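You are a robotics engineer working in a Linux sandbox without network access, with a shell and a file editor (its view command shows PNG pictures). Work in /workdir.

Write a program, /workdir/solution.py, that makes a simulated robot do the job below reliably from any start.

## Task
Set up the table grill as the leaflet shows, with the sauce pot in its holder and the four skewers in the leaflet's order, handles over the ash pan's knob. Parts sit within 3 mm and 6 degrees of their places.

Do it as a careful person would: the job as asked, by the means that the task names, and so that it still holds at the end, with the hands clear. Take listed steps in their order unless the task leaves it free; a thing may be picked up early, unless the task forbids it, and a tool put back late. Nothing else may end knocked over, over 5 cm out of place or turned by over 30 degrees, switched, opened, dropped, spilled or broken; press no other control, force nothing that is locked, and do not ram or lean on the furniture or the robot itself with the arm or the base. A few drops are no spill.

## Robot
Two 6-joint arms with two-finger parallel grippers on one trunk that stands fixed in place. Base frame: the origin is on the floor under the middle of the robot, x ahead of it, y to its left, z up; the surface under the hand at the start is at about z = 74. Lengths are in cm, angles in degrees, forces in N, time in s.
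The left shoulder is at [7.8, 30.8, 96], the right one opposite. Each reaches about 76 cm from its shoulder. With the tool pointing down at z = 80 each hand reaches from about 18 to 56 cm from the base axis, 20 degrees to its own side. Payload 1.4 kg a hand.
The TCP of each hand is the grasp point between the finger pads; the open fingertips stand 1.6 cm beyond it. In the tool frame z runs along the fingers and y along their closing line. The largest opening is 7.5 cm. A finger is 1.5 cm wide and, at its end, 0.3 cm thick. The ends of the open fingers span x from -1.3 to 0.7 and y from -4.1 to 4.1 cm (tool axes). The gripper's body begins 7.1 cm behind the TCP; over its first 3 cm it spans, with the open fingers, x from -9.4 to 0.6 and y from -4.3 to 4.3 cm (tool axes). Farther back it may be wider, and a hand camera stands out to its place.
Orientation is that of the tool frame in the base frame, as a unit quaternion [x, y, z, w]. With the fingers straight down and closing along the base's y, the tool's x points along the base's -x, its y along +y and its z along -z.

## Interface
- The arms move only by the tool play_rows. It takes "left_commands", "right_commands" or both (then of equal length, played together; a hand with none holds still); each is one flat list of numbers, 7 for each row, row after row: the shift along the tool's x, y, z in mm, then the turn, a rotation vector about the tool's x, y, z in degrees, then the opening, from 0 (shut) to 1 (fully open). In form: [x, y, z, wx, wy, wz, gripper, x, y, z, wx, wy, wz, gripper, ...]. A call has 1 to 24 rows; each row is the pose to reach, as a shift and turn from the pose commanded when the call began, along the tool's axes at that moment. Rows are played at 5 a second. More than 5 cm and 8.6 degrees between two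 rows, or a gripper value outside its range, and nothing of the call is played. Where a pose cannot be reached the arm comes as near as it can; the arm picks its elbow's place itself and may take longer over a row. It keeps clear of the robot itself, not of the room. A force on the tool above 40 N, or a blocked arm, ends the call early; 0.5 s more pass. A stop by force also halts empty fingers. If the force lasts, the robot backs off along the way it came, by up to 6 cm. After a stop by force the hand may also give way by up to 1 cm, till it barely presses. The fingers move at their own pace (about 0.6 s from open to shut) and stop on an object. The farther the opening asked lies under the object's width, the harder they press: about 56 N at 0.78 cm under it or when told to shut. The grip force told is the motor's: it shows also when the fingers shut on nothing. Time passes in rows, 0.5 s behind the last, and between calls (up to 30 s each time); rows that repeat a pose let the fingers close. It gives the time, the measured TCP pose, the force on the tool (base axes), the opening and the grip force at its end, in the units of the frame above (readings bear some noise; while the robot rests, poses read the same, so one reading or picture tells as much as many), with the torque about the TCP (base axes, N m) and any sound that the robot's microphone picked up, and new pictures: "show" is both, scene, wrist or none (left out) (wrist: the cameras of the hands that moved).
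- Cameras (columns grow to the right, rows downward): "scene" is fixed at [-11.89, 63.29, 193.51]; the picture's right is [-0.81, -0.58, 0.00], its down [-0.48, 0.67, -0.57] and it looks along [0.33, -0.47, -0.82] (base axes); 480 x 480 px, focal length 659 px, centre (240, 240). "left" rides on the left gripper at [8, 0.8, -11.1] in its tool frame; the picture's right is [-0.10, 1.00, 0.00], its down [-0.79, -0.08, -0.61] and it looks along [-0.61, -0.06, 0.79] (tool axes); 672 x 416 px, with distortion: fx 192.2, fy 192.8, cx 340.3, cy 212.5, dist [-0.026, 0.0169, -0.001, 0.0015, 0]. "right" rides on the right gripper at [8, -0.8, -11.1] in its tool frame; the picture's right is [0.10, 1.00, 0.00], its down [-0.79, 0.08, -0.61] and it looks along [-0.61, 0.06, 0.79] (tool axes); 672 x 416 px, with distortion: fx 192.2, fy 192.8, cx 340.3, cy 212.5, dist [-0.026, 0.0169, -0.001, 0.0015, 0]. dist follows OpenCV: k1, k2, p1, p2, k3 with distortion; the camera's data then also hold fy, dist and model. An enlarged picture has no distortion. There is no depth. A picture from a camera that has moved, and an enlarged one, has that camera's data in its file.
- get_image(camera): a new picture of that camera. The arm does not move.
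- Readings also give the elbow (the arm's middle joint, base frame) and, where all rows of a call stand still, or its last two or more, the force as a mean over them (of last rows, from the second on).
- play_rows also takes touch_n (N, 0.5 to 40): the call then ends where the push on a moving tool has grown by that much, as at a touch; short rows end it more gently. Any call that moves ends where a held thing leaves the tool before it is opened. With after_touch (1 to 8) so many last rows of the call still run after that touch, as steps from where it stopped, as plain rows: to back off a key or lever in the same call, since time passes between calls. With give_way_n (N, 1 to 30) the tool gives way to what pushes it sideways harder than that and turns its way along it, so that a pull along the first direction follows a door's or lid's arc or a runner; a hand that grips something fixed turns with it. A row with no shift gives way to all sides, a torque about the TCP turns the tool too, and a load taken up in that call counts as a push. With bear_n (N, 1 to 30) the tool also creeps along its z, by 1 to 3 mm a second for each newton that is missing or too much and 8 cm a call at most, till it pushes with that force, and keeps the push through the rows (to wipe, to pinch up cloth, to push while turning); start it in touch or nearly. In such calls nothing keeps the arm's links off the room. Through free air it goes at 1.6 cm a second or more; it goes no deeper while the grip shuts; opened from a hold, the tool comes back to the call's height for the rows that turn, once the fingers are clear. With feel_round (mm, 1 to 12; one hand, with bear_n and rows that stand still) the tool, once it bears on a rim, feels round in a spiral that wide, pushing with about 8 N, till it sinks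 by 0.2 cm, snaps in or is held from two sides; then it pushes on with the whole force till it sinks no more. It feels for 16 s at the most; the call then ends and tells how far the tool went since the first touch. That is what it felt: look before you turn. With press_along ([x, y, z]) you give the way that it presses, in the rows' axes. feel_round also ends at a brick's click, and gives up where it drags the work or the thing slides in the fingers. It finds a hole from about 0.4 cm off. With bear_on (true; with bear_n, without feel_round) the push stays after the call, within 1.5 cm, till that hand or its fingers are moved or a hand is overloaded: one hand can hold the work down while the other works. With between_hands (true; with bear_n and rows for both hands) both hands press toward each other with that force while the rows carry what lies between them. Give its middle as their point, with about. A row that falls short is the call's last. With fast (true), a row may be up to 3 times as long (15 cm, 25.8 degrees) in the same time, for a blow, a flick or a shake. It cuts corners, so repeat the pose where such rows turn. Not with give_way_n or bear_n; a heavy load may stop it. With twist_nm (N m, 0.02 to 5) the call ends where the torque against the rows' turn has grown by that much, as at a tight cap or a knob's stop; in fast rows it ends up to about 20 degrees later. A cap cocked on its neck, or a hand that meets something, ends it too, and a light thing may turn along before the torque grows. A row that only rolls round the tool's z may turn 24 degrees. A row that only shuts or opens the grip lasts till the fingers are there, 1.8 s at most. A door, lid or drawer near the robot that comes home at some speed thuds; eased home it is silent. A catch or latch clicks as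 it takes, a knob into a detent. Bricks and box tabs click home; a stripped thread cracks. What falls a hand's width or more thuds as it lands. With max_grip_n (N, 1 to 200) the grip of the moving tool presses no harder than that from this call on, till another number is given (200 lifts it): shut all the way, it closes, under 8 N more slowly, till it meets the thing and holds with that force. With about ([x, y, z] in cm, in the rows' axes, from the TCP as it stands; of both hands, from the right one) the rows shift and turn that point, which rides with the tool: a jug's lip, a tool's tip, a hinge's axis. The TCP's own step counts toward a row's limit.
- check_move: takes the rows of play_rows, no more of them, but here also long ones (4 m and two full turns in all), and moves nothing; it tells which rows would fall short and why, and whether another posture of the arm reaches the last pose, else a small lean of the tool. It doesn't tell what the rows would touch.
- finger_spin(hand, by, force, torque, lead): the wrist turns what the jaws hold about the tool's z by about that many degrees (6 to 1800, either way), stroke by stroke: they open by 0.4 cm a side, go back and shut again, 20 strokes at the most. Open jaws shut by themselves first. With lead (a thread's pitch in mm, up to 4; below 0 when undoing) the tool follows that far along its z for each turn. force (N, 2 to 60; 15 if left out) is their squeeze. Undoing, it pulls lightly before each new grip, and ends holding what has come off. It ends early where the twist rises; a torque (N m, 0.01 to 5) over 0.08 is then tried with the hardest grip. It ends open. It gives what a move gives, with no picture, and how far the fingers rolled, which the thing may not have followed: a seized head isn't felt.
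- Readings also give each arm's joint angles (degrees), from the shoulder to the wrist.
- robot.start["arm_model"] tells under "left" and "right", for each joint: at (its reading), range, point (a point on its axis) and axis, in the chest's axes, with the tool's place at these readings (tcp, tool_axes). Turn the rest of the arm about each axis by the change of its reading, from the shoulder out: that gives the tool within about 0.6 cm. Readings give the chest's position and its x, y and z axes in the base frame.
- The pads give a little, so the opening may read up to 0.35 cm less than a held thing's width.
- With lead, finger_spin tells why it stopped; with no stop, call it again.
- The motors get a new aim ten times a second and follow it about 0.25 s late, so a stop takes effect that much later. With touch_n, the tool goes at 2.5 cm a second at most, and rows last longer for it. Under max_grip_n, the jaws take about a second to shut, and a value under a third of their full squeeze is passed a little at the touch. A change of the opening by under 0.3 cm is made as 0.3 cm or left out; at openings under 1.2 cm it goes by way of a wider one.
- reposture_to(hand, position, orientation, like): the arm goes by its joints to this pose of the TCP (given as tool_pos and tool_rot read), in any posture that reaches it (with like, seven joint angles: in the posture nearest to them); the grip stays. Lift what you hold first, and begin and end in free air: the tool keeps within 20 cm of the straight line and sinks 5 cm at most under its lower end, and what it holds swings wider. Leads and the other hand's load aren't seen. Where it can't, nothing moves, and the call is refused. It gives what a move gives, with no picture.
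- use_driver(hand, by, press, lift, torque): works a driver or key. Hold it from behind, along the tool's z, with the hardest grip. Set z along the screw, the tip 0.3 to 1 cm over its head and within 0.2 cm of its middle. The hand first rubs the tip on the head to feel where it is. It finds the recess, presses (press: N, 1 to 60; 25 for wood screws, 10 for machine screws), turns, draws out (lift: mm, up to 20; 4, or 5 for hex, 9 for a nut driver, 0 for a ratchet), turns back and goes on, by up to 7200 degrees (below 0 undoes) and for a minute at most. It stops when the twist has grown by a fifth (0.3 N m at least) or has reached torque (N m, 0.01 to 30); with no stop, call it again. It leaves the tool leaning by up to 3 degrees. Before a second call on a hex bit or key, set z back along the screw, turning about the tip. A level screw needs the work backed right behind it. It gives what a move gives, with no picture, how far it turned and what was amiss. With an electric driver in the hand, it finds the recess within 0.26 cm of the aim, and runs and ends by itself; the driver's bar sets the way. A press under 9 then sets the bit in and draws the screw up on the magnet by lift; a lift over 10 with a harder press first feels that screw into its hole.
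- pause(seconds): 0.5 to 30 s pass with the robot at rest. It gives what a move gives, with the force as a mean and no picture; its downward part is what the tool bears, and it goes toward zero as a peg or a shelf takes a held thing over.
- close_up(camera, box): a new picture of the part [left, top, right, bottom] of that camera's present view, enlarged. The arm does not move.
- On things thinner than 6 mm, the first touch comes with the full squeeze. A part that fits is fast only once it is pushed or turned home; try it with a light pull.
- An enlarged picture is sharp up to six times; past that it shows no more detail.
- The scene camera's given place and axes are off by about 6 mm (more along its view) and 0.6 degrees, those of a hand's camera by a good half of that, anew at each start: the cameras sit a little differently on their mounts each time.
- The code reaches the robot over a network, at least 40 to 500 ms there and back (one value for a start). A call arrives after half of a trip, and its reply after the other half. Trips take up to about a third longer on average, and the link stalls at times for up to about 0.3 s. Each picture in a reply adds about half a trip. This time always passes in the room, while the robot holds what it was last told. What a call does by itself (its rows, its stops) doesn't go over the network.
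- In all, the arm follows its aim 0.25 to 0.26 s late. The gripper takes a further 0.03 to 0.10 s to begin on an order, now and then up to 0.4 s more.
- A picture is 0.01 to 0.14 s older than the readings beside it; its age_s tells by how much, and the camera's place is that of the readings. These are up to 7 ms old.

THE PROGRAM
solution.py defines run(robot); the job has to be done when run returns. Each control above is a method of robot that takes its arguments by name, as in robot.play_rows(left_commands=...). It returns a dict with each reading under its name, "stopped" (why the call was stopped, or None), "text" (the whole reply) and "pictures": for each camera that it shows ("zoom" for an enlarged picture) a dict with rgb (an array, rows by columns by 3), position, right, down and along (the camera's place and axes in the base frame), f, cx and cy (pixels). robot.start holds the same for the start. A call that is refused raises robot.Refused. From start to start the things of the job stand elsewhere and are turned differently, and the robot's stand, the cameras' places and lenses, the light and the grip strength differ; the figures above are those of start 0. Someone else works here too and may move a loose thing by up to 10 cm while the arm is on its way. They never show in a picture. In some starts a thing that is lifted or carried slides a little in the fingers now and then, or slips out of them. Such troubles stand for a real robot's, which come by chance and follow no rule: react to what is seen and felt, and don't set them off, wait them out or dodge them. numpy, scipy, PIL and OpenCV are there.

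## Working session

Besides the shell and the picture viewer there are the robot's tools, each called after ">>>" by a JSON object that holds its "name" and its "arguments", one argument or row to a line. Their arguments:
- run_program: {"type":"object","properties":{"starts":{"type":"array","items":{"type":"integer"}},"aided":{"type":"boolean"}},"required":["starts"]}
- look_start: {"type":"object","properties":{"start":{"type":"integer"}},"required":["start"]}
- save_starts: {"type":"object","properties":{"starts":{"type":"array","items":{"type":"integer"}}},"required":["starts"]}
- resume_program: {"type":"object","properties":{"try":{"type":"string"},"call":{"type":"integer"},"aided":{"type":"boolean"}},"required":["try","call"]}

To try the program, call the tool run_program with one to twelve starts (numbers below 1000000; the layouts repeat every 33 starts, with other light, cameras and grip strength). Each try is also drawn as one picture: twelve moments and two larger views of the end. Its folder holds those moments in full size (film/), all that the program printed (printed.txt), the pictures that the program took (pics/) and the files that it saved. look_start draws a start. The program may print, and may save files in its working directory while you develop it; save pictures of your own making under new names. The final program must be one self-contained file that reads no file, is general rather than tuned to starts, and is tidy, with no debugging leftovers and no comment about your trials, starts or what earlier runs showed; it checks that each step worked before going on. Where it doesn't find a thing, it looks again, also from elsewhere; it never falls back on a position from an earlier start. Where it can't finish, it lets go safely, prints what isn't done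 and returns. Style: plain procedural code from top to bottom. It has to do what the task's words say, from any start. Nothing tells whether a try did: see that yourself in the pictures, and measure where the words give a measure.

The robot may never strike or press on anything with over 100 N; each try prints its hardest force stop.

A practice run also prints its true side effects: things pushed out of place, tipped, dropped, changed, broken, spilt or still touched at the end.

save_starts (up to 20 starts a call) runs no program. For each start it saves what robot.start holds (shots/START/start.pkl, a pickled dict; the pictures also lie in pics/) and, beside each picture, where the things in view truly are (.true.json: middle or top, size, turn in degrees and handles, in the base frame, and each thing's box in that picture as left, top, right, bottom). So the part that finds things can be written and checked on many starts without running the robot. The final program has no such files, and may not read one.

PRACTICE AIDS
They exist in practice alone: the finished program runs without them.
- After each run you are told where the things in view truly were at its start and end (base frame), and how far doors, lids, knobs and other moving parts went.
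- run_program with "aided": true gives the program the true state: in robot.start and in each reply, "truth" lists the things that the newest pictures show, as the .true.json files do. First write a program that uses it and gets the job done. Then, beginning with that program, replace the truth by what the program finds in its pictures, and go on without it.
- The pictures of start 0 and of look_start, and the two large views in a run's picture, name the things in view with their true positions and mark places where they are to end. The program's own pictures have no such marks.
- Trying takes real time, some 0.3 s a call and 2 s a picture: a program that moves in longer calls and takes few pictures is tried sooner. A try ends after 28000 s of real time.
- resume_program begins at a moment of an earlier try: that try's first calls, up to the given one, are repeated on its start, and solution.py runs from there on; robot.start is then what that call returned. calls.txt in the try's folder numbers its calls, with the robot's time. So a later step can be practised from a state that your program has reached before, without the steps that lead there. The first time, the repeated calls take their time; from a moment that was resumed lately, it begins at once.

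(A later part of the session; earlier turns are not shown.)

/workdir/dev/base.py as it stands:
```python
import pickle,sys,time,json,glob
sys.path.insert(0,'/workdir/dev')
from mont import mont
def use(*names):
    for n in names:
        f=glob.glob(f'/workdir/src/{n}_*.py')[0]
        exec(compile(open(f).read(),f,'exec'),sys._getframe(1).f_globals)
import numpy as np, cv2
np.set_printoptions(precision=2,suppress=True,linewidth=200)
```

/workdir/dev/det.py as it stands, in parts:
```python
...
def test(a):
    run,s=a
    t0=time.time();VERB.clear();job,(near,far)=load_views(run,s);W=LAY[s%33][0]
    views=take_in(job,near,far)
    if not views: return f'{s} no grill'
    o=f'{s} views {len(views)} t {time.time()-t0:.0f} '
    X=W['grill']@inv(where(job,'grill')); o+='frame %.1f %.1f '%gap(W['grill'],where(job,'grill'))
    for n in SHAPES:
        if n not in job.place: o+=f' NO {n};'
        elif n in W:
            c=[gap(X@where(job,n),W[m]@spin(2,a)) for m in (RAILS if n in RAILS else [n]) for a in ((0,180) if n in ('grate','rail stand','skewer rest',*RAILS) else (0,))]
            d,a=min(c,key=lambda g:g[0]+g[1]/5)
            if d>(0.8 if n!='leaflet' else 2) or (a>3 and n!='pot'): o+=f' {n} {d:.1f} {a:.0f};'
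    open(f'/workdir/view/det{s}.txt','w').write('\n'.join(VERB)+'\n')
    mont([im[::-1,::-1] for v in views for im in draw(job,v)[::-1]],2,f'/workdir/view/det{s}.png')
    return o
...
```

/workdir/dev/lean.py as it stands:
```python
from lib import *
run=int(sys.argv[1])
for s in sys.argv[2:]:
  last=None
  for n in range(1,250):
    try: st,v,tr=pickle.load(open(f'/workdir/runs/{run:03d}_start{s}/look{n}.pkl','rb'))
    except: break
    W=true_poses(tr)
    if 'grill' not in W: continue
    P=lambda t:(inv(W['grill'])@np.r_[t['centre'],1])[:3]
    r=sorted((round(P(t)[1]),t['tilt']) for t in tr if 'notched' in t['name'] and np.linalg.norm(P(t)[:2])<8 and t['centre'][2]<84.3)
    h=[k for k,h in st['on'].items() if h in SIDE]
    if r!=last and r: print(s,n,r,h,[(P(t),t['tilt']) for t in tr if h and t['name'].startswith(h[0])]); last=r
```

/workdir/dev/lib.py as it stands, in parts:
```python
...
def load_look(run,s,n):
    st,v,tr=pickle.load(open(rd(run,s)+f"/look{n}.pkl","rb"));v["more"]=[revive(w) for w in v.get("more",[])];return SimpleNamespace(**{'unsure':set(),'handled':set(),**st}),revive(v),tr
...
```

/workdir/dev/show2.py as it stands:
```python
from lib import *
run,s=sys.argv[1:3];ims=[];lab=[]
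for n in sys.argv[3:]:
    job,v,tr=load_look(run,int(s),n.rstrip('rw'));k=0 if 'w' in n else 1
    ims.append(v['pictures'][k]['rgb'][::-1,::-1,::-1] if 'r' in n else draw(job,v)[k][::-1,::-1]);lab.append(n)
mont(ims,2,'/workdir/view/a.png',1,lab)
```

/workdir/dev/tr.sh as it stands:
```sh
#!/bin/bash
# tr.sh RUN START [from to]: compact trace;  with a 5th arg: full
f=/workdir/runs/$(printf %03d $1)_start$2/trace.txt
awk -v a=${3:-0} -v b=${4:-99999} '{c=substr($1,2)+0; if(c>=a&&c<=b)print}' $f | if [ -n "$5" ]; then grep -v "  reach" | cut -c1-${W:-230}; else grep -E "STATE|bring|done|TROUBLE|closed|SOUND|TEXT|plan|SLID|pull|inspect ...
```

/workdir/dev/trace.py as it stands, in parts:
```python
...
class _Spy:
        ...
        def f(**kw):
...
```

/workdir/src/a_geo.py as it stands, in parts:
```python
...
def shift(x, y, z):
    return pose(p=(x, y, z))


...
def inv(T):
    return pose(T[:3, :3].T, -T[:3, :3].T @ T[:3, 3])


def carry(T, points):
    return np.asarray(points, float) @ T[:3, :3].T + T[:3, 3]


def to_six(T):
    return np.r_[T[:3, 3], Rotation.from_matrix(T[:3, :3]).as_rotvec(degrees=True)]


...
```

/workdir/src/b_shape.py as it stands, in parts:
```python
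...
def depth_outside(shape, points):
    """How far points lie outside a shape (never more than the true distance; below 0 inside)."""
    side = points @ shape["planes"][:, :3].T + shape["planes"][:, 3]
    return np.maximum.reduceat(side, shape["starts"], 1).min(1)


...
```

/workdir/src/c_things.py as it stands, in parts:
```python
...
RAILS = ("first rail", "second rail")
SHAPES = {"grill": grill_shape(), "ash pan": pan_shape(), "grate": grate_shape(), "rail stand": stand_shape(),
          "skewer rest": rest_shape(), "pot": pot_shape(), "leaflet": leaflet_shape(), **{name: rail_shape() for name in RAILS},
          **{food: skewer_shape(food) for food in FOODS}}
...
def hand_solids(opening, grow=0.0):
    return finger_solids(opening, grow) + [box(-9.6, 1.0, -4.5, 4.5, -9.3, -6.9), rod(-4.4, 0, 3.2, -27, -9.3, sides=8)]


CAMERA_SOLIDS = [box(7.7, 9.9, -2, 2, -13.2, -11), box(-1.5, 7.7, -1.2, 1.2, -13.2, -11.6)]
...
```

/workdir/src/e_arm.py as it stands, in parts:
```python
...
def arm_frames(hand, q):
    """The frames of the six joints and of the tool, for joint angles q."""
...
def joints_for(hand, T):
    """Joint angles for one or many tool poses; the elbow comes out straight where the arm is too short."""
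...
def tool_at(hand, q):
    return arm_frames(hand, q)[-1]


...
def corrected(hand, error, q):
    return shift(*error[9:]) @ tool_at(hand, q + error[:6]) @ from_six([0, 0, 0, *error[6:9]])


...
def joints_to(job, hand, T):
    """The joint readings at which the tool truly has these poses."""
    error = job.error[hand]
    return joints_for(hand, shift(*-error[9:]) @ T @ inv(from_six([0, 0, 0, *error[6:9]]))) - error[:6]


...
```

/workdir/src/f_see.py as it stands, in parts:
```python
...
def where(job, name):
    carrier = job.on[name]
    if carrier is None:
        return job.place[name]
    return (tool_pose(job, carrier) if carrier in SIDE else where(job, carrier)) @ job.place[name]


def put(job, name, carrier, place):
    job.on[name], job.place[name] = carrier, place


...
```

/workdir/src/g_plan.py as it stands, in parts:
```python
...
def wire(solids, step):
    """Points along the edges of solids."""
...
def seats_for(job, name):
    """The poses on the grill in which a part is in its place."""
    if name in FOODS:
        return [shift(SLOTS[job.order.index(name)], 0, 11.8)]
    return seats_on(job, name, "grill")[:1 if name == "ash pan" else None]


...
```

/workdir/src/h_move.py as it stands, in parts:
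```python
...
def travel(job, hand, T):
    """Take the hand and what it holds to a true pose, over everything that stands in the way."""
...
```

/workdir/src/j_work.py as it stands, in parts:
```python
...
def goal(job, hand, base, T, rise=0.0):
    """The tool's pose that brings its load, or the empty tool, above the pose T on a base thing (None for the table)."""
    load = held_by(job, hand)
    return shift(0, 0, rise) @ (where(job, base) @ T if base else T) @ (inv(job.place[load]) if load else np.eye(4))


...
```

```bash
cd /workdir/dev; grep -n "look 10[4-9] \|look 11[0-2] " ../runs/027_start28/trace.txt | cut -c1-260; awk '/look 105 /,/look 110 /' ../runs/027_start28/trace.txt | cut -c1-220; cat lib.py; ./py lean.py 27 28
```

```text
454:[616 1388 1470] look 104 r corr 0.24 0.9 secon 0.49/513 *maize 0.65/1541 
456:[619 1394 1474] look 105 r corr 0.12 0.2 secon 0.42/456 *maize 0.64/1499 
461:[624 1406 1483] look 106 r corr 0.06 0.1 *maize 0.63/1607 
464:[627 1411 1487] look 107 r corr 0.04 0.1 *maize 0.63/1603 
469:[635 1428 1505] look 108 rl corr 0.30 1.4 *grill 0.70/3596 sausa 0.46/1387 *maize 0.67/1566  | maize true [-2.18 -3.22 18.9 ] err [-0.    0.14  0.02] yaw 0.1 tilt 1 est 0.7
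472:[640 1439 1516] look 109 rl corr 0.11 0.2 *grill 0.71/3808 sausa 0.49/1462 *maize 0.69/1608  | maize true [-2.82 -3.79 15.3 ] err [-0.01  0.12  0.01] yaw 0.1 tilt 1 est 1.4
475:[644 1445 1524] look 110 rl corr 0.10 0.1 *grill 0.69/3387 sausa 0.39/1459 *maize 0.74/1576  | maize true [-2.68 -3.75 13.  ] err [0.02 0.11 0.  ] yaw 0.2 tilt 1 est 0.7
478:[648 1450 1531] look 111 rl corr 0.13 0.2 *grill 0.69/3329 sausa 0.38/1437 *maize 0.71/1563  | maize true [-2.82 -3.79 13.  ] err [-0.11  0.07  0.07] yaw -0.0 tilt 1 est 1.4
482:[653 1459 1543] look 112 rl corr 0.14 0.1 *grill 0.71/3897 sausa 0.41/1526 *maize 0.69/1558  | maize true [-2.4  -3.44 14.5 ] err [-0.07  0.09  0.09] yaw -0.1 tilt 0 est 0.0
[619 1394 1474] look 105 r corr 0.12 0.2 secon 0.42/456 *maize 0.64/1499 
[619 1394 1474] home maize None 3.60 [0.1  0.96]
[620 1399 1477]   reach [0.1 0.8] [0.09 0.01 0.78]
[621 1403 1480]   reach [0.59 0.5 ] [0.52 0.19 0.42]
[622 1406 1482]   reach [0.11 0.49] [0.06 0.06 0.46]
[624 1406 1483] look 106 r corr 0.06 0.1 *maize 0.63/1607 
[624 1406 1483] home maize None 0 [0.1  0.51]
[625 1411 1486]   reach [0.1  0.16] [-0.06  0.06 -0.13]
[627 1411 1487] look 107 r corr 0.04 0.1 *maize 0.63/1603 
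[627 1411 1487] home maize None 0 [0.05 0.15]
[628 1413 1488] closed maize 1.50 [-0.05 -0.03 -0.13  0.18  0.26 -0.1 ]
[635 1428 1504]   register 0 0.78 [ 0.48  0.01 -0.34  0.6   0.28  0.45]
[635 1428 1505]   LEAN second rail [0.57 0.52 0.64 0.32] [-0.   -0.14  0.01 -8.7  -0.   -0.  ]
[635 1428 1505] look 108 rl corr 0.30 1.4 *grill 0.70/3596 sausa 0.46/1387 *maize 0.67/1566  | maize true [-2.18 -3.22 18.9 ] err [-0.    0.14  0.02] yaw 0.1 tilt 1 est 0.7
[636 1435 1511]   reach [0.52 0.25] [-0.05 -0.45 -0.19]
[637 1439 1514]   reach [0.58 0.86] [0.38 0.41 0.79]
[640 1439 1516] look 109 rl corr 0.11 0.2 *grill 0.71/3808 sausa 0.49/1462 *maize 0.69/1608  | maize true [-2.82 -3.79 15.3 ] err [-0.01  0.12  0.01] yaw 0.1 tilt 1 est 1.4
[640 1439 1516] home grill maize 2.80 [0.5 0.8]
[641 1445 1521]   reach [0.3  0.42] [0.23 0.19 0.38]
[644 1445 1524] look 110 rl corr 0.10 0.1 *grill 0.69/3387 sausa 0.39/1459 *maize 0.74/1576  | maize true [-2.68 -3.75 13.  ] err [0.02 0.11 0.  ] yaw 0.2 tilt 1 est 0.7
from base import *
import glob as _g
for _f in sorted(_g.glob('/workdir/src/*.py')): exec(compile(open(_f).read(),_f,'exec'))
from mot1 import true_poses,overlay,start_truth
VERB=[]
def TRACE(*a): VERB.append(' '.join(('%.2f'%x if isinstance(x,(float,np.floating)) else str(x)) for x in a))
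def TRACE_LOOK(*a): pass
def TRACE_SAVE(*a): pass
def TRACE_STATE(*a): pass
def revive(v):
    for p in v['pictures']:
        if p['rgb'].ndim<3: p['rgb']=cv2.imdecode(p['rgb'],1)
        t=p['rgb'].astype(np.float32);p['tones']=[cv2.GaussianBlur(t,(0,0),s) for s in (0.8,1.6,3.2)]
    return v
def rd(run,s): return glob.glob(f'/workdir/runs/{int(run):03d}_*{s}')[0] if not os.path.exists(f'/workdir/runs/{int(run):03d}_start{s}') else f'/workdir/runs/{int(run):03d}_start{s}'
import os
def load_look(run,s,n):
    st,v,tr=pickle.load(open(rd(run,s)+f"/look{n}.pkl","rb"));v["more"]=[revive(w) for w in v.get("more",[])];return SimpleNamespace(**{'unsure':set(),'handled':set(),**st}),revive(v),tr
def load_views(run,s,tag='survey'):
    st,vs,tr=pickle.load(open(rd(run,s)+f'/{tag}.pkl','rb'));return SimpleNamespace(**{'unsure':set(),'handled':set(),**st}),[[revive(v) for v in x] for x in vs]
def draw(job,v,scale=1):
    return [np.ascontiguousarray(overlay(p,v['tool']@p['mount'],[(SHAPES[n],where(job,n)) for n in job.place],scale,[(v['cover'],v['tool'])])) for p in v['pictures']]
28 77 [(-5, 0)] [] []
28 84 [(-5, 0), (5, 0)] ['second rail'] []
28 108 [(-5, 0), (5, 8)] ['maize'] [(array([-2.18, -3.22, 18.9 ]), 1)]
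28 113 [(-5, 0), (5, 7)] ['maize'] [(array([-2.23, -3.54, 12.3 ]), 1)]
28 118 [(-5, 2), (5, 7)] [] []
28 119 [(-5, 7), (5, 7)] [] []
28 121 [(-5, 7), (5, 1)] ['maize'] [(array([18.96, 36.73, 11.5 ]), 1)]
28 139 [(-5, 7), (5, 0)] ['maize'] [(array([-2.72, -3.39, 14.  ]), 7)]
```

```bash
cd /workdir/dev; ./tr.sh 27 28 | head -120
```

```text
[25 53 145] STATE ash pan
[25 53 179] plan 7 [ 46.04   1.09  74.     0.     0.   -86.71] [('ash pan', 'left'), ('grate', 'left')]
[39 119 220] closed ash pan 3.55 [ 0.05  0.06 -0.15 -0.17  0.16 -0.41]
[75 201 299] closed grate 3.97 [-0.24 -0.02  0.01  0.07 -0.29  0.02]
[81 216 317]   SLID grate [0.28 0.61 0.31 0.48] [ 1.   -0.01  0.76  0.1  -9.61 -0.34]
[84 222 324]   SLID grate [0.39 0.75 0.44 0.31] [ 0.49 -0.03  0.25  0.41  0.06  0.18]
[112 290 378] closed grill 0.38 [-0.05  0.13  0.2  -0.27  0.29 -0.  ]
[129 331 424] done ash pan None
[129 331 424] STATE ash pan
[129 331 427] plan 8 [  39.06    1.36   74.     -0.     -0.   -152.49] []
[146 363 453] closed grill 0.38 [-0.17 -0.08 -0.1   0.13 -0.13 -0.07]
[169 421 521] done ash pan None
[169 421 521] STATE ash pan
[176 436 533] STATE ash pan
[176 436 535] plan 1 [  38.96    2.55   74.     -0.     -0.   -152.63] []
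[176 436 536] bring ash pan 6.22 left 1 False
[192 483 570] closed ash pan 3.55 [ 0.07  0.03 -0.04  0.08 -0.2   0.35]
[193 483 574] TEXT ['stopped in row 11 (left hand): the held thing left the tool; the commanded pose is now the measured one']
[193 486 574] TROUBLE the left arm was stopped: stopped in row 11 (left hand): the held thing left the tool; the commanded pose is now the measured one
[195 493 578] STATE ash pan
[200 501 588] STATE ash pan
[200 501 591] plan 1 [  38.91    2.66   74.     -0.     -0.   -152.53] []
[200 501 592] bring ash pan 6.94 left 0 False
[212 532 616] closed ash pan 3.55 [-0.18 -0.09  0.13 -0.2  -0.26  0.24]
[229 569 655] done ash pan None
[229 569 655] STATE ash pan
[229 569 658] plan 1 [  38.9     2.59   74.     -0.     -0.   -151.95] []
[229 569 658] bring ash pan 0.00 left 6 True
[242 604 682] closed ash pan 3.55 [-0.01 -0.16 -0.09  0.32 -0.2   0.04]
[279 674 760] done ash pan [-0.01 -3.6   0.    0.01]
[279 674 760] STATE ash pan
[296 709 788] done ash pan [-0.19 -0.03  0.    0.18]
[296 709 788] STATE ash pan
[296 709 788] STATE grate
[296 709 788] bring grate 3.26 left 11 True
[310 744 811] closed grate 0.78 [-0.15  0.15 -0.1  -0.32 -0.35  0.17]
[319 767 837]   SLID grate [0.4  0.64 0.4  0.4 ] [-0.23 -0.01  0.87  0.31 -3.28 -0.28]
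[358 838 910] done grate [-0.21  0.    0.07  0.08]
[358 838 910] STATE grate
[379 876 938] closed grate 0.78 [ 0.05 -0.09 -0.04  0.05 -0.1   0.02]
[408 924 1005] done grate [-0.13  0.07  0.06  0.29]
[408 924 1005] STATE grate
[408 924 1005] STATE first rail
[408 924 1005] bring first rail 0.40 left 13 True
[420 950 1024] closed first rail 0.29 [ 0.05  0.07  0.21 -0.15  0.08  0.  ]
[453 1009 1097] done first rail [0.08 0.11 0.07 1.71]
[453 1009 1097] STATE first rail
[453 1009 1097] STATE second rail
[453 1009 1097] bring second rail 1.16 left 14 True
[467 1042 1121] closed second rail 0.29 [-0.   -0.11  0.03  0.1  -0.16  0.02]
[475 1061 1146]   SLID second rail [0.62 0.67 0.56 0.41] [ 0.22 -0.01  0.3   0.05 -1.26 -0.04]
[497 1099 1197] done second rail [0.04 0.13 0.1  2.01]
[497 1099 1197] STATE second rail
[497 1099 1197] STATE pot
[497 1099 1197] bring pot 0.00 right 44 True
[515 1155 1237] closed pot 4.62 [ 0.09 -0.05 -0.08 -0.21  0.11 -0.02]
[542 1206 1300] done pot [-0.02  0.05  0.1   1.09]
[542 1206 1300] STATE pot
[542 1206 1300] STATE sausage
[552 1234 1321] inspected ash p [-0.21 -0.01  0.01  0.11] grate [-0.12  0.05  0.09  0.27] first [0.   0.04 0.05 0.28] secon [-0.07  0.05  0.01  1.79] pot [-0.14  0.06  0.
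[552 1234 1321] STATE sausage
[552 1234 1321] bring sausage 1.39 right 18 True
[578 1303 1381] closed sausage 1.47 [-0.67 -0.18  0.15  0.39 -1.38 -0.81]
[609 1364 1453] done sausage [-0.16 -0.04 -0.03  1.12]
[609 1364 1453] STATE sausage
[609 1364 1453] STATE maize
[609 1364 1453] bring maize 3.72 right 13 True
[628 1413 1488] closed maize 1.50 [-0.05 -0.03 -0.13  0.18  0.26 -0.1 ]
[670 1488 1578] done maize [ 0.05 -0.1  -0.02  0.04]
[670 1488 1578] STATE second rail
[699 1550 1643] closed maize 1.47 [-0.24  0.01  0.1   0.24 -0.33  0.26]
[707 1574 1669]   SLID maize [0.53 0.53 0.59 0.37] [ 0.05  0.03 -0.74 -0.01 -3.61  0.05]
[720 1603 1702]   SLID maize [0.63 0.69 0.66 0.66] [-0.02  0.02 -0.04 -0.01 -6.51  0.03]
[723 1609 1709]   SLID maize [0.62 0.69 0.69 0.62] [ 0.04  0.01  0.07 -0.02 -7.92  0.04]
[733 1633 1739]   SLID maize [0.67 0.75 0.67 0.68] [-0.26  0.03  0.75 -0.04  5.7  -0.  ]
[773 1719 1832] TROUBLE the maize does not go into its place
[775 1726 1837] STATE second rail
[775 1726 1837] STATE maize
[775 1726 1837] bring maize 4.07 right 18 True
[786 1750 1861]   SLID maize [0.66 0.68 0.76 0.7 ] [-0.11  0.    0.03  0.02  6.13 -0.04]
[808 1788 1900] done maize [-0.17  0.03  0.03  0.82]
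[808 1788 1900] STATE first rail
[827 1833 1929] closed maize 1.49 [-0.04  0.01 -0.07 -0.02 -0.04  0.08]
[859 1900 1991] done first rail [-0.03  0.21  0.01  7.03]
[859 1900 1991] STATE first rail
[876 1936 2019] closed sausage 1.47 [-0.2  -0.    0.14  0.18 -0.43  0.14]
[884 1960 2043]   SLID sausage [0.47 0.52 0.46 0.46] [ 0.34  0.02 -0.94  0.   -0.36  0.03]
[896 1988 2073]   SLID sausage [0.6  0.63 0.67 0.61] [-0.06  0.02 -0.03 -0.02 -9.49  0.09]
[915 2029 2129]   SLID sausage [0.62 0.69 0.67 0.64] [-0.05  0.01  0.3  -0.04 -5.8   0.09]
[927 2055 2167]   SLID sausage [0.72 0.77 0.74 0.73] [-0.06  0.03  0.6  -0.09 -5.19  0.1 ]
[927 2055 2167] TROUBLE the sausage does not go into its place
[928 2055 2173] TEXT ['right hand out of reach, approached as far as the arm can: row 19 (row 19: joint 4 at its end (1 is at the shoulder); short by 0.9 cm and 1.0 degre
[929 2062 2174] STATE first rail
[929 2062 2176] TROUBLE there is no room to set the sausage down
[930 2068 2182] TROUBLE there is no room to set the sausage down
[930 2068 2182] STATE first rail
[930 2068 2183] TROUBLE there is no room to set the sausage down
[931 2068 2186] TEXT ['right hand out of reach, approached as far as the arm can: row 4 (row 4: joint 4 at its end (1 is at the shoulder); short by 0.6 cm and 0.0 degrees
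[931 2071 2187] TROUBLE there is no room to set the sausage down
[931 2071 2187] STATE first rail
[931 2071 2188] TROUBLE there is no room to set the sausage down
[933 2079 2196] TROUBLE there is no room to set the sausage down
[933 2079 2196] STATE first rail
[933 2079 2197] TROUBLE there is no room to set the sausage down
[935 2088 2205] TROUBLE there is no room to set the sausage down
[935 2088 2205] STATE first rail
[935 2088 2206] TROUBLE there is no room to set the sausage down
[935 2088 2207] TROUBLE there is no room to set the sausage down
[935 2088 2207] STATE first rail
[935 2088 2208] TROUBLE there is no room to set the sausage down
[935 2088 2209] TROUBLE there is no room to set the sausage down
[935 2088 2209] STATE first rail
[935 2088 2210] TROUBLE there is no room to set the sausage down
[935 2088 2210] TROUBLE there is no room to set the sausage down
[935 2088 2210] STATE first rail
[935 2088 2211] TROUBLE there is no room to set the sausage down
[935 2088 2212] TROUBLE there is no room to set the sausage down
[935 2088 2212] STATE first rail
[935 2088 2213] TROUBLE there is no room to set the sausage down
[935 2088 2214] TROUBLE there is no room to set the sausage down
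```

```bash
cd /workdir/dev; cat > /tmp/a.py <<'E'
from lib import *
np.set_printoptions(precision=2,suppress=True,linewidth=200)
for n in (103,104,105,106,107,108):
    job,v,tr=load_look(27,28,n)
    G=where(job,'grill');T=v['tool']
    print(n,'tool',T[:3,3],'z',T[:3,2],'in grill',(inv(G)@T)[:3,3],'cam',carry(inv(G)@T,(8.8,0,-12)), 'q',v['joints'])
    fr=arm_frames('right',v['joints'])
    print('   joints in grill',[carry(inv(G),f[:3,3]) for f in fr[2:6]])
    for nm in RAILS+('pot','sausage'):
        if job.on[nm]=='grill': print('   ',nm,depth_outside(SHAPES[nm],carry(inv(where(job,nm))@T,wire(hand_solids(3.1)+CAMERA_SOLIDS,0.5))).min())
print(to_six(where(job,'skewer rest')),to_six(G),to_six(inv(G)@where(job,'skewer rest')))
E
./py /tmp/a.py; ./py show2.py 27 28 107w 108w 104w 105w; grep -n "^6[23][0-9]" ../runs/027_start28/calls.txt | cut -c1-200 | sed -n 6,18p
```

```text
103 tool [40.76 14.52 91.64] z [ 0.2   0.37 -0.91] in grill [-7.26 -9.82 17.6 ] cam [ -2.37 -15.59  30.42] q [ 44.6  46.1  61.7  50.3  81.  104. ]
   joints in grill [array([23.99,  7.52, 40.28]), array([-0.04,  0.04, 38.5 ]), array([-2.68, -0.77, 31.64]), array([-2.68, -0.77, 31.64])]
    first rail 3.3116127524270085
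    second rail 7.317188719285626
    pot 12.9399652929325
    sausage 1.9840538029942065
104 tool [ 57.69 -13.92  81.84] z [ 0.02  0.54 -0.84] in grill [-8.74 23.26  7.85] cam [-1.89 35.34 13.19] q [ 11.4  66.9  38.6  66.4  57.  -76.5]
   joints in grill [array([19.25, 20.48, 32.35]), array([-4.86, 27.85, 31.6 ]), array([-5.86, 28.16, 24.27]), array([-5.86, 28.16, 24.27])]
    first rail 15.605206808033943
    second rail 9.323011741379757
    pot 25.006347791360906
    sausage 9.649478799618153
105 tool [ 57.25 -13.97  80.19] z [ 0.01  0.55 -0.83] in grill [-8.22 23.06  6.19] cam [-1.52 35.32 11.3 ] q [ 11.   66.9  42.5  63.4  55.7 -78. ]
   joints in grill [array([19.41, 20.54, 32.35]), array([-4.53, 28.11, 29.89]), array([-5.42, 28.4 , 22.55]), array([-5.42, 28.4 , 22.55])]
    first rail 16.41499874623697
    second rail 8.942422608953137
    pot 24.64279226230656
    sausage 9.663430149439344
106 tool [ 57.27 -14.04  76.14] z [-0.    0.56 -0.83] in grill [-8.21 23.1   2.15] cam [-1.57 35.42  7.21] q [ 10.9  70.2  45.3  57.7  55.4 -78.2]
   joints in grill [array([18.89, 20.76, 30.93]), array([-4.65, 28.22, 25.82]), array([-5.49, 28.5 , 18.47]), array([-5.49, 28.5 , 18.47])]
    first rail 18.169041972955196
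    second rail 9.53134880212831
    pot 25.110431582925813
    sausage 9.784372798187766
107 tool [ 57.13 -14.    75.53] z [-0.01  0.56 -0.83] in grill [-8.12 23.    1.53] cam [-1.52 35.33  6.59] q [ 11.   70.9  45.3  57.4  55.4 -78.1]
   joints in grill [array([18.76, 20.76, 30.63]), array([-4.74, 28.14, 25.21]), array([-5.53, 28.4 , 17.86]), array([-5.53, 28.4 , 17.86])]
    first rail 18.353395769358002
    second rail 9.699923637144533
    pot 25.102307342076127
    sausage 9.71202721408085
108 tool [36.68 11.54 93.36] z [-0.27  0.51 -0.82] in grill [-2.17 -9.02 19.32] cam [-2.2   5.07 24.12] q [ 46.6  54.8  36.1  78.1  55.1 -69.5]
   joints in grill [array([21.95,  5.95, 37.18]), array([-1.28, -2.12, 42.8 ]), array([-2.62, -2.57, 35.53]), array([-2.62, -2.57, 35.53])]
    first rail 4.7743166586323476
    second rail 9.409386167029906
    pot 12.670710801936133
    sausage 4.132921567026324
[  41.27  -45.99   74.01   -0.07    0.11 -102.29] [  38.9     2.55   74.03   -0.05    0.05 -152.53] [20.28 44.16  0.01 -0.06 -0.03 50.24]
625:625 1410.8 s play_rows
626:626 1411.0 s get_image
627:627 1411.2 s close_up
628:628 1412.8 s play_rows
629:629 1418.3 s play_rows
630:630 1419.5 s play_rows
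631:631 1424.8 s play_rows
632:632 1428.4 s play_rows
633:633 1428.6 s get_image
634:634 1428.8 s close_up
635:635 1429.0 s close_up
636:636 1435.2 s play_rows
637:637 1438.9 s play_rows
```

View /workdir/view/a.png

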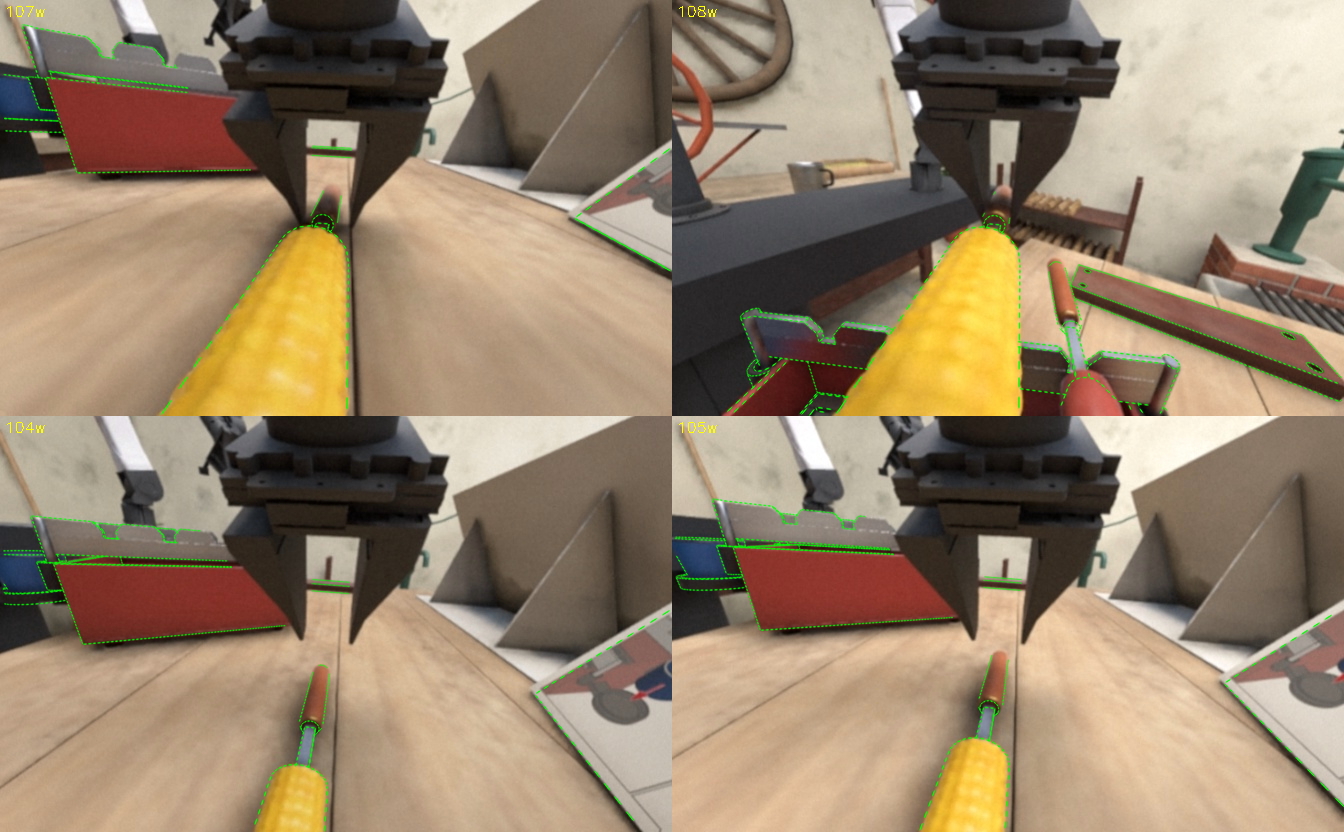

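```bash
cd /workdir/dev; cat > /tmp/a.py <<'E'
from lib import *
np.set_printoptions(precision=2,suppress=True,linewidth=200)
job,v,tr=load_look(27,28,107)
j8,v8,_=load_look(27,28,108)
put(job,'maize','right',j8.place['maize'])
T0=shift(0,0,3.5)@v['tool']
q=joints_to(job,'right',T0);job.reply['right_joint angles']=np.insert(q,2,0);job.aim['right']=tool_at('right',q)
A=[]
import lib
lib.play=lambda job,hand,aims,**k:A.extend(aims)
T=goal(job,'right','grill',seats_for(job,'maize')[0],7.8)
print(joints_to(job,'right',T))
travel(job,'right',T)
G=where(job,'grill')
for a in A:
    q=joints_for('right',a);P=corrected('right',job.error['right'],q)
    M=P@job.place['maize']
    hp=wire(hand_solids(1.5)+CAMERA_SOLIDS,0.5)
    print(q,(inv(G)@P)[:3,3],'tip',carry(inv(G)@M,(0,7.6,0)),'%.1f %.1f'%tuple(depth_outside(SHAPES['second rail'],carry(inv(where(job,'second rail'))@X,p)).min() for X,p in((P,hp),(M,wire(SHAPES['maize']['bulk'],0.5)))))
E
./py /tmp/a.py; ls ../runs/027_start28/ | head -20; ls ../runs/027_start28/film
```

```text
[ 46.5   54.28  35.6   78.19  55.37 -69.14]
[ 11.    68.71  38.77  69.61  55.4  -78.1 ] [-6.92 22.62  6.17] tip [ 1.08 37.62  6.38] 9.0 12.2
[ 11.    69.55  34.48  76.56  55.4  -78.1 ] [-5.71 22.25  7.32] tip [ 2.27 37.26  7.72] 9.2 11.7
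[ 11.    71.09  29.    84.    55.4  -78.1 ] [-4.5  21.88  8.46] tip [ 3.45 36.89  9.06] 9.5 11.2
[ 11.    71.09  29.    84.    55.4  -78.1 ] [-4.5  21.88  8.46] tip [ 3.45 36.89  9.06] 9.5 11.2
[ 11.    71.09  29.    84.    55.4  -78.1 ] [-4.5  21.88  8.46] tip [ 3.45 36.89  9.06] 9.5 11.2
[ 13.37  68.95  29.    85.77  55.4  -77.5 ] [-4.56 19.74 10.32] tip [ 2.9  35.   10.93] 8.9 8.6
[ 15.73  66.84  29.    86.    55.4  -76.91] [-5.07 17.73 12.09] tip [ 1.9  33.22 12.61] 7.8 6.0
[ 18.1   65.78  29.    86.    55.39 -76.31] [-5.38 15.66 13.  ] tip [ 1.09 31.37 13.46] 6.5 4.5
[ 20.47  64.71  29.    86.    55.39 -75.71] [-5.59 13.58 13.9 ] tip [ 0.37 29.49 14.31] 5.6 3.4
[ 22.83  63.65  29.    86.    55.39 -75.11] [-5.69 11.48 14.79] tip [-0.25 27.58 15.15] 4.6 1.3
[ 25.2   62.59  29.    86.    55.39 -74.52] [-5.69  9.38 15.69] tip [-0.77 25.65 15.99] 2.6 1.3
[ 27.57  61.54  29.    86.    55.39 -73.92] [-5.59  7.27 16.59] tip [-1.2  23.69 16.82] 2.0 2.3
[ 29.93  60.49  29.    86.    55.38 -73.32] [-5.38  5.17 17.48] tip [-1.52 21.73 17.64] 2.9 3.3
[ 32.3   60.08  29.    86.    55.38 -72.73] [-5.03  3.08 17.82] tip [-1.71 19.75 17.96] 3.3 3.3
[ 34.67  59.78  29.    86.    55.38 -72.13] [-4.58  1.01 18.09] tip [-1.8  17.78 18.21] 4.0 3.4
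[ 37.04  59.65  29.    86.    55.38 -71.53] [-4.03 -1.03 18.19] tip [-1.81 15.82 18.32] 5.2 3.6
[ 39.4   59.51  29.    86.    55.38 -70.93] [-3.4  -3.06 18.31] tip [-1.72 13.86 18.43] 6.3 3.7
[ 41.77  59.22  29.    86.    55.37 -70.34] [-2.69 -5.05 18.56] tip [-1.57 11.91 18.67] 7.5 4.0
[ 44.14  59.05  29.    86.    55.37 -69.74] [-1.9  -7.01 18.7 ] tip [-1.33  9.97 18.8 ] 8.6 4.2
[ 46.5   58.88  29.    86.    55.37 -69.14] [-1.02 -8.94 18.84] tip [-1.01  8.06 18.94] 9.4 4.4
[ 46.5   58.88  29.    86.    55.37 -69.14] [-1.02 -8.94 18.84] tip [-1.01  8.06 18.94] 9.4 4.4
[ 46.5   58.88  29.    86.    55.37 -69.14] [-1.02 -8.94 18.84] tip [-1.01  8.06 18.94] 9.4 4.4
[ 46.5   54.28  35.6   78.19  55.37 -69.14] [-2.39 -9.4  20.05] tip [-2.4   7.59 19.6 ] 10.3 5.2
calls.txt
film
film.png
look1.pkl
look10.pkl
look100.pkl
look101.pkl
look102.pkl
look103.pkl
look104.pkl
look105.pkl
look106.pkl
look107.pkl
look108.pkl
look109.pkl
look11.pkl
look110.pkl
look111.pkl
look112.pkl
look113.pkl
00_0s.png
01_45s.png
02_135s.png
03_206s.png
04_329s.png
05_474s.png
06_734s.png
07_1015s.png
08_1256s.png
09_1474s.png
10_1817s.png
11_2115s.png
```

```bash
cd /workdir/dev; W=250 ./tr.sh 27 28 670 775 f
```

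```text
[670 1488 1578] look 115 rl corr 0.10 0.1 *grill 0.69/3802 sausa 0.43/1444 *maize 0.74/1590  | maize true [-2.23 -3.54 11.8 ] err [-0.12 -0.03 -0.02] yaw 0.0 tilt 0 est 0.0
[670 1488 1578] done maize [ 0.05 -0.1  -0.02  0.04]
[670 1488 1578] STATE second rail
[678 1511 1593]   register 3 0.69 [ 0.21  0.2  -0.12  0.12  0.41  0.24]
[678 1511 1593] look 116 rl corr 0.33 0.5 sausa 0.48/1330 *maize 0.74/1112 
[682 1518 1599] look 117 rl corr 0.08 0.2 *maize 0.79/1230 
[682 1518 1599] home maize None 3.60 [0.2  0.28]
[688 1531 1616] look 118 rl corr 0.11 0.4 sausa 0.49/1019 *maize 0.62/1693 
[688 1531 1616] home maize None 0 [0.33 0.45]
[694 1542 1633] look 119 rl corr 0.10 0.2 *maize 0.48/1714 
[694 1542 1633] home maize None 0 [0.26 0.22]
[698 1547 1640] look 120 rl corr 0.09 0.1 *maize 0.55/1708 
[698 1547 1640] home maize None 0 [0.24 0.16]
[699 1550 1643] closed maize 1.47 [-0.24  0.01  0.1   0.24 -0.33  0.26]
[707 1574 1669]   register 3 0.64 [ 0.18  0.03 -0.06 -0.7  -0.83  0.31]
[707 1574 1669]   LEAN second rail [0.42 0.53 0.49 0.36] [-0.    0.    0.   -0.41  0.01  0.02]
[707 1574 1669]   SLID maize [0.53 0.53 0.59 0.37] [ 0.05  0.03 -0.74 -0.01 -3.61  0.05]
[707 1574 1669] look 121 r corr 0.09 1.2 *skewe 0.61/4272 grate 0.37/399 *maize 0.67/669  | maize true [-6.72 -3.47 11.5 ] err [ 0.52 -0.23  1.06] yaw -1.2 tilt 1 est 3.6
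[712 1586 1681] look 122 r corr 0.06 0.2 *skewe 0.58/4298 *maize 0.64/574  | maize true [-7.86 -3.41  5.1 ] err [ 0.52 -0.11  0.9 ] yaw -0.9 tilt 3 est 0.4
[712 1586 1681] home skewer rest maize 2.80 [0.17 0.12]
[715 1591 1688] look 123 r corr 0.05 0.2 *skewe 0.63/3664 *maize 0.62/566  | maize true [-7.35 -3.4   3.6 ] err [ 0.45 -0.06  0.8 ] yaw -0.6 tilt 2 est 0.2
[715 1591 1688] home skewer rest maize 0.80 [0.41 0.32]
[720 1603 1702]   SLID maize [0.63 0.69 0.66 0.66] [-0.02  0.02 -0.04 -0.01 -6.51  0.03]
[720 1603 1702] look 124 r corr 0.09 0.2 *skewe 0.60/3520 *maize 0.69/567  | maize true [-7.29 -3.7   3.5 ] err [ 0.6  -0.04  1.43] yaw -2.7 tilt 2 est 5.4
[720 1603 1702] home skewer rest maize 0.35 [1.02 2.18]
[723 1609 1709]   SLID maize [0.62 0.69 0.69 0.62] [ 0.04  0.01  0.07 -0.02 -7.92  0.04]
[723 1609 1710] look 125 r corr 0.08 0.2 *skewe 0.63/3707 *maize 0.71/575  | maize true [-7.27 -3.79  3.8 ] err [ 0.79 -0.05  1.73] yaw -3.5 tilt 3 est 5.8
[723 1609 1710] home skewer rest maize 0.35 [1.39 2.84]
[728 1622 1726] look 126 r corr 0.28 0.2 *skewe 0.37/3687 *maize 0.67/579 peppe 0.45/2934  | maize true [-7.27 -3.11  4.2 ] err [ 0.6  -0.1   1.42] yaw -0.2 tilt 6 est 0.6
[728 1622 1726] home skewer rest maize 2.80 [0.63 0.58]
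[733 1633 1739]   SLID maize [0.67 0.75 0.67 0.68] [-0.26  0.03  0.75 -0.04  5.7  -0.  ]
[733 1633 1739] look 127 r corr 0.15 0.2 *skewe 0.31/3818 *maize 0.79/549 peppe 0.29/2760 chees 0.46/1147  | maize true [-7.34 -3.49  4.4 ] err [-0.25 -0.34  0.16] yaw 1.8 tilt 7 est 5.4
[733 1633 1739] home skewer rest maize 2.80 [0.84 2.44]
[738 1646 1750] look 128 r corr 0.14 0.4 *skewe 0.57/4060 *maize 0.81/562  | maize true [-7.25 -3.48  5.8 ] err [ 0.04 -0.16  0.18] yaw 0.1 tilt 4 est 0.7
[738 1646 1750] home skewer rest maize 2.80 [0.39 0.21]
[741 1651 1756] look 129 r corr 0.02 0.2 *skewe 0.63/3900 *maize 0.79/545  | maize true [-7.25 -3.48  4.2 ] err [ 0.04 -0.15  0.19] yaw -0.5 tilt 4 est 0.5
[741 1651 1756] home skewer rest maize 0.80 [0.19 0.38]
[744 1656 1761] look 130 r corr 0.03 0.1 *skewe 0.64/3808 *maize 0.79/561  | maize true [-7.3  -3.79  4.2 ] err [ 0.08 -0.06  0.09] yaw -0.4 tilt 4 est 1.3
[744 1656 1761] home skewer rest maize 0.35 [0.4  0.86]
[748 1665 1770] look 131 r corr 0.05 0.3 *skewe 0.64/4213 *maize 0.82/561  | maize true [-7.28 -3.28  6.  ] err [ 0.08 -0.05  0.12] yaw -1.0 tilt 3 est 0.7
[748 1665 1770] home skewer rest maize 2.80 [0.14 0.13]
[751 1670 1776] look 132 r corr 0.05 0.2 *skewe 0.63/3846 *maize 0.80/550  | maize true [-7.31 -3.69  4.2 ] err [ 0.05 -0.07  0.1 ] yaw -1.2 tilt 4 est 0.7
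[751 1670 1776] home skewer rest maize 0.80 [0.31 0.31]
[756 1682 1792] look 133 r corr 0.08 0.1 *skewe 0.65/3827 *maize 0.83/548  | maize true [-7.31 -3.69  4.2 ] err [ 0.1  -0.04  0.08] yaw -1.1 tilt 4 est 0.8
[756 1682 1792] home skewer rest maize 0.35 [0.26 0.76]
[761 1694 1805] look 134 r corr 0.07 0.2 *skewe 0.66/4012 *maize 0.82/554  | maize true [-7.41 -3.71  5.7 ] err [ 0.1  -0.08  0.07] yaw -1.4 tilt 3 est 0.2
[761 1694 1805] home skewer rest maize 2.80 [0.4  0.37]
[765 1702 1813] look 135 r corr 0.03 0.2 *skewe 0.62/4211 *maize 0.83/560  | maize true [-7.28 -3.28  6.  ] err [ 0.08 -0.08  0.1 ] yaw -0.9 tilt 3 est 0.4
[765 1702 1813] home skewer rest maize 2.80 [0.11 0.07]
[768 1707 1819] look 136 r corr 0.03 0.1 *skewe 0.65/3890 *maize 0.82/527  | maize true [-7.25 -3.48  4.3 ] err [ 0.04 -0.02  0.07] yaw -1.1 tilt 4 est 0.3
[768 1707 1819] home skewer rest maize 0.80 [0.04 0.32]
[773 1719 1832] look 137 r corr 0.07 0.2 *skewe 0.61/3205 *maize 0.85/575  | maize true [-7.27 -3.99  4.1 ] err [ 0.07 -0.08  0.07] yaw -0.5 tilt 4 est 2.0
[773 1719 1832] home skewer rest maize 0.35 [0.62 0.85]
[773 1719 1832] TROUBLE the maize does not go into its place
[775 1726 1837] STATE second rail
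[775 1726 1837] STATE maize
[775 1726 1837] bring maize 4.07 right 18 True
```

```bash
cd /workdir/dev; ./py show2.py 27 28 121 121w 130 130w 137r 137rw; awk '/look 129 /,/look 131 /' ../runs/027_start28/trace.txt | cut -c1-220; ./tr.sh 27 28 827 930 f | cut -c1-200
```

```text
[741 1651 1756] look 129 r corr 0.02 0.2 *skewe 0.63/3900 *maize 0.79/545  | maize true [-7.25 -3.48  4.2 ] err [ 0.04 -0.15  0.19] yaw -0.5 tilt 4 est 0.5
[741 1651 1756] home skewer rest maize 0.80 [0.19 0.38]
[742 1656 1759]   reach [0.44 0.87] [-0.38  0.15  0.81]
[744 1656 1761] look 130 r corr 0.03 0.1 *skewe 0.64/3808 *maize 0.79/561  | maize true [-7.3  -3.79  4.2 ] err [ 0.08 -0.06  0.09] yaw -0.4 tilt 4 est 1.3
[744 1656 1761] home skewer rest maize 0.35 [0.4  0.86]
[745 1661 1765]   reach [0.35 0.13] [-0.32  0.    0.11]
[746 1665 1768]   reach [0.12 0.1 ] [ 0.08 -0.08 -0.02]
[748 1665 1770] look 131 r corr 0.05 0.3 *skewe 0.64/4213 *maize 0.82/561  | maize true [-7.28 -3.28  6.  ] err [ 0.08 -0.05  0.12] yaw -1.0 tilt 3 est 0.7
[827 1833 1929] closed maize 1.49 [-0.04  0.01 -0.07 -0.02 -0.04  0.08]
[834 1852 1948]   register 0 0.74 [-0.43  0.73 -0.3  -1.26 -1.34 -0.  ]
[834 1852 1948] look 147 r corr 0.77 1.4 *skewe 0.74/2902 *maize 0.57/1422  | maize true [ 1.5   3.98 10.7 ] err [ 0.   -0.05 -0.14] yaw -0.2 tilt 3 est 2.6
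[839 1865 1960] look 148 r corr 0.06 0.3 *skewe 0.77/3531 *maize 0.66/1420  | maize true [2.54 3.14 6.  ] err [-0.03 -0.02 -0.2 ] yaw 0.1 tilt 2 est 0.7
[839 1865 1960] home skewer rest maize 2.80 [0.37 0.41]
[842 1869 1965] look 149 r corr 0.07 0.2 *skewe 0.78/3425 *maize 0.70/1417  | maize true [2.39 3.42 6.3 ] err [ 0.06 -0.   -0.22] yaw 0.1 tilt 3 est 0.5
[842 1869 1965] home skewer rest maize 2.80 [0.09 0.1 ]
[845 1875 1971] look 150 r corr 0.09 0.2 *skewe 0.76/3607 *maize 0.75/1411  | maize true [2.34 3.1  4.  ] err [ 0.05  0.07 -0.2 ] yaw 0.1 tilt 2 est 0.7
[845 1875 1971] home skewer rest maize 0.80 [0.3  0.42]
[850 1886 1980] look 151 r corr 0.08 0.1 *skewe 0.76/3541 *maize 0.75/1409  | maize true [2.41 3.32 3.7 ] err [ 0.04 -0.01 -0.15] yaw 0.1 tilt 3 est 0.4
[850 1886 1980] home skewer rest maize 0.35 [0.17 0.17]
[853 1890 1985] look 152 r corr 0.05 0.0 *skewe 0.76/3520 *maize 0.75/1411  | maize true [2.39 3.42 3.7 ] err [ 0.06  0.08 -0.17] yaw 0.0 tilt 3 est 0.2
[853 1890 1985] home skewer rest maize 0.35 [0.07 0.15]
[859 1900 1991] look 153 r corr 0.06 0.1 *skewe 0.77/3757 *maize 0.80/1477  | skewer rest true [ 2.39 -0.03 -1.  ] err [0.04 0.06 0.1 ] yaw 0.4 tilt 0 est 0.3
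[859 1900 1991] done first rail [-0.03  0.21  0.01  7.03]
[859 1900 1991] STATE first rail
[866 1918 2002]   register 0 0.72 [-0.15  0.2   0.03  0.41 -1.    0.57]
[866 1918 2002] look 154 rl corr 0.25 1.3 *sausa 0.65/1059 
[870 1924 2007] look 155 rl corr 0.05 0.1 *sausa 0.69/1158 
[870 1924 2007] home sausage None 3.60 [0.02 0.29]
[875 1933 2017] look 156 rl corr 0.09 0.2 *sausa 0.71/1725 
[875 1933 2017] home sausage None 0 [0.19 0.2 ]
[876 1936 2019] closed sausage 1.47 [-0.2  -0.    0.14  0.18 -0.43  0.14]
[884 1960 2042]   register 0 0.70 [ 0.02 -0.2  -0.04  0.55 -1.   -0.16]
[884 1960 2043]   SLID sausage [0.47 0.52 0.46 0.46] [ 0.34  0.02 -0.94  0.   -0.36  0.03]
[884 1960 2043] look 157 r corr 0.14 1.2 *skewe 0.59/4294 grate 0.43/381 *sausa 0.61/812  | sausage true [-7.15 -3.46 10.8 ] err [ 0.45 -0.15  0.93] yaw -1.0 tilt 0 est 1.6
[887 1967 2050] look 158 r corr 0.05 0.1 *skewe 0.57/4197 *sausa 0.59/743  | sausage true [-7.85 -3.47  5.3 ] err [ 0.52 -0.11  0.88] yaw -1.0 tilt 1 est 0.2
[887 1967 2050] home skewer rest sausage 2.80 [0.18 0.12]
[891 1976 2060] look 159 r corr 0.07 0.2 *skewe 0.59/3462 *sausa 0.60/718  | sausage true [-7.33 -3.59  3.5 ] err [ 0.43 -0.18  0.88] yaw -0.3 tilt 1 est 0.6
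[891 1976 2060] home skewer rest sausage 0.80 [0.48 0.37]
[896 1988 2073]   SLID sausage [0.6  0.63 0.67 0.61] [-0.06  0.02 -0.03 -0.02 -9.49  0.09]
[896 1988 2074] look 160 r corr 0.14 0.4 *skewe 0.58/3354 *sausa 0.69/628  | sausage true [-7.3  -3.79  3.5 ] err [ 0.72 -0.13  1.73] yaw -3.7 tilt 2 est 7.8
[896 1988 2074] home skewer rest sausage 0.35 [1.38 2.88]
[901 2001 2090] look 161 r corr 0.28 0.3 *skewe 0.58/3965 *sausa 0.60/626 maize 0.17/1124 peppe 0.50/2802  | sausage true [-7.25 -3.04  4.2 ] err [0.56 0.04 1.34] yaw -1.6 tilt 4 est 1.5
[901 2001 2090] home skewer rest sausage 2.80 [0.77 0.81]
[904 2006 2098] look 162 r corr 0.08 0.2 *skewe 0.64/3792 *sausa 0.59/611  | sausage true [-7.19 -3.43  4.  ] err [0.45 0.18 1.3 ] yaw -2.0 tilt 5 est 0.6
[904 2006 2098] home skewer rest sausage 0.80 [0.66 1.24]
[909 2019 2115] look 163 r corr 0.12 0.3 *skewe 0.61/3933 *sausa 0.66/634  | sausage true [-7.72 -3.12  4.8 ] err [ 0.53 -0.07  1.36] yaw -0.8 tilt 6 est 0.9
[909 2019 2115] home skewer rest sausage 2.80 [0.32 0.14]
[912 2024 2121] look 164 r corr 0.05 0.1 *skewe 0.62/3926 *sausa 0.65/630  | sausage true [-7.67 -3.52  5.  ] err [0.5  0.04 1.18] yaw -0.6 tilt 5 est 0.5
[912 2024 2121] home skewer rest sausage 2.80 [0.13 0.09]
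[915 2029 2129]   SLID sausage [0.62 0.69 0.67 0.64] [-0.05  0.01  0.3  -0.04 -5.8   0.09]
[915 2029 2130] look 165 r corr 0.02 0.2 *skewe 0.62/3587 *sausa 0.71/628  | sausage true [-7.54 -3.81  4.2 ] err [ 0.53 -0.    1.22] yaw -1.8 tilt 5 est 4.4
[915 2029 2130] home skewer rest sausage 0.80 [0.8  2.04]
[919 2039 2143] look 166 r corr 0.11 0.1 *skewe 0.61/3776 *sausa 0.71/627  | sausage true [-7.57 -3.51  5.  ] err [0.58 0.16 1.02] yaw -1.4 tilt 6 est 0.1
[919 2039 2143] home skewer rest sausage 2.80 [0.3 0.1]
[924 2050 2159] look 167 r corr 0.02 0.0 *skewe 0.60/3720 *sausa 0.72/626  | sausage true [-7.66 -3.62  5.1 ] err [0.47 0.17 1.01] yaw -1.1 tilt 6 est 0.2
[924 2050 2159] home skewer rest sausage 2.80 [0.03 0.05]
[927 2055 2167]   SLID sausage [0.72 0.77 0.74 0.73] [-0.06  0.03  0.6  -0.09 -5.19  0.1 ]
[927 2055 2167] look 168 r corr 0.04 0.1 *skewe 0.61/3597 *sausa 0.82/592  | sausage true [-7.54 -3.81  4.6 ] err [ 0.28 -0.06  0.65] yaw -2.0 tilt 6 est 3.8
[927 2055 2167] home skewer rest sausage 0.80 [0.58 1.78]
[927 2055 2167] TROUBLE the sausage does not go into its place
[928 2055 2173] TEXT ['right hand out of reach, approached as far as the arm can: row 19 (row 19: joint 4 at its end (1 is at the shoulder); short by 0.9 cm and 1.0 degrees)']
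[929 2062 2174] STATE first rail
[929 2062 2176] TROUBLE there is no room to set the sausage down
[930 2068 2182] TROUBLE there is no room to set the sausage down
[930 2068 2182] STATE first rail
[930 2068 2183] TROUBLE there is no room to set the sausage down
```

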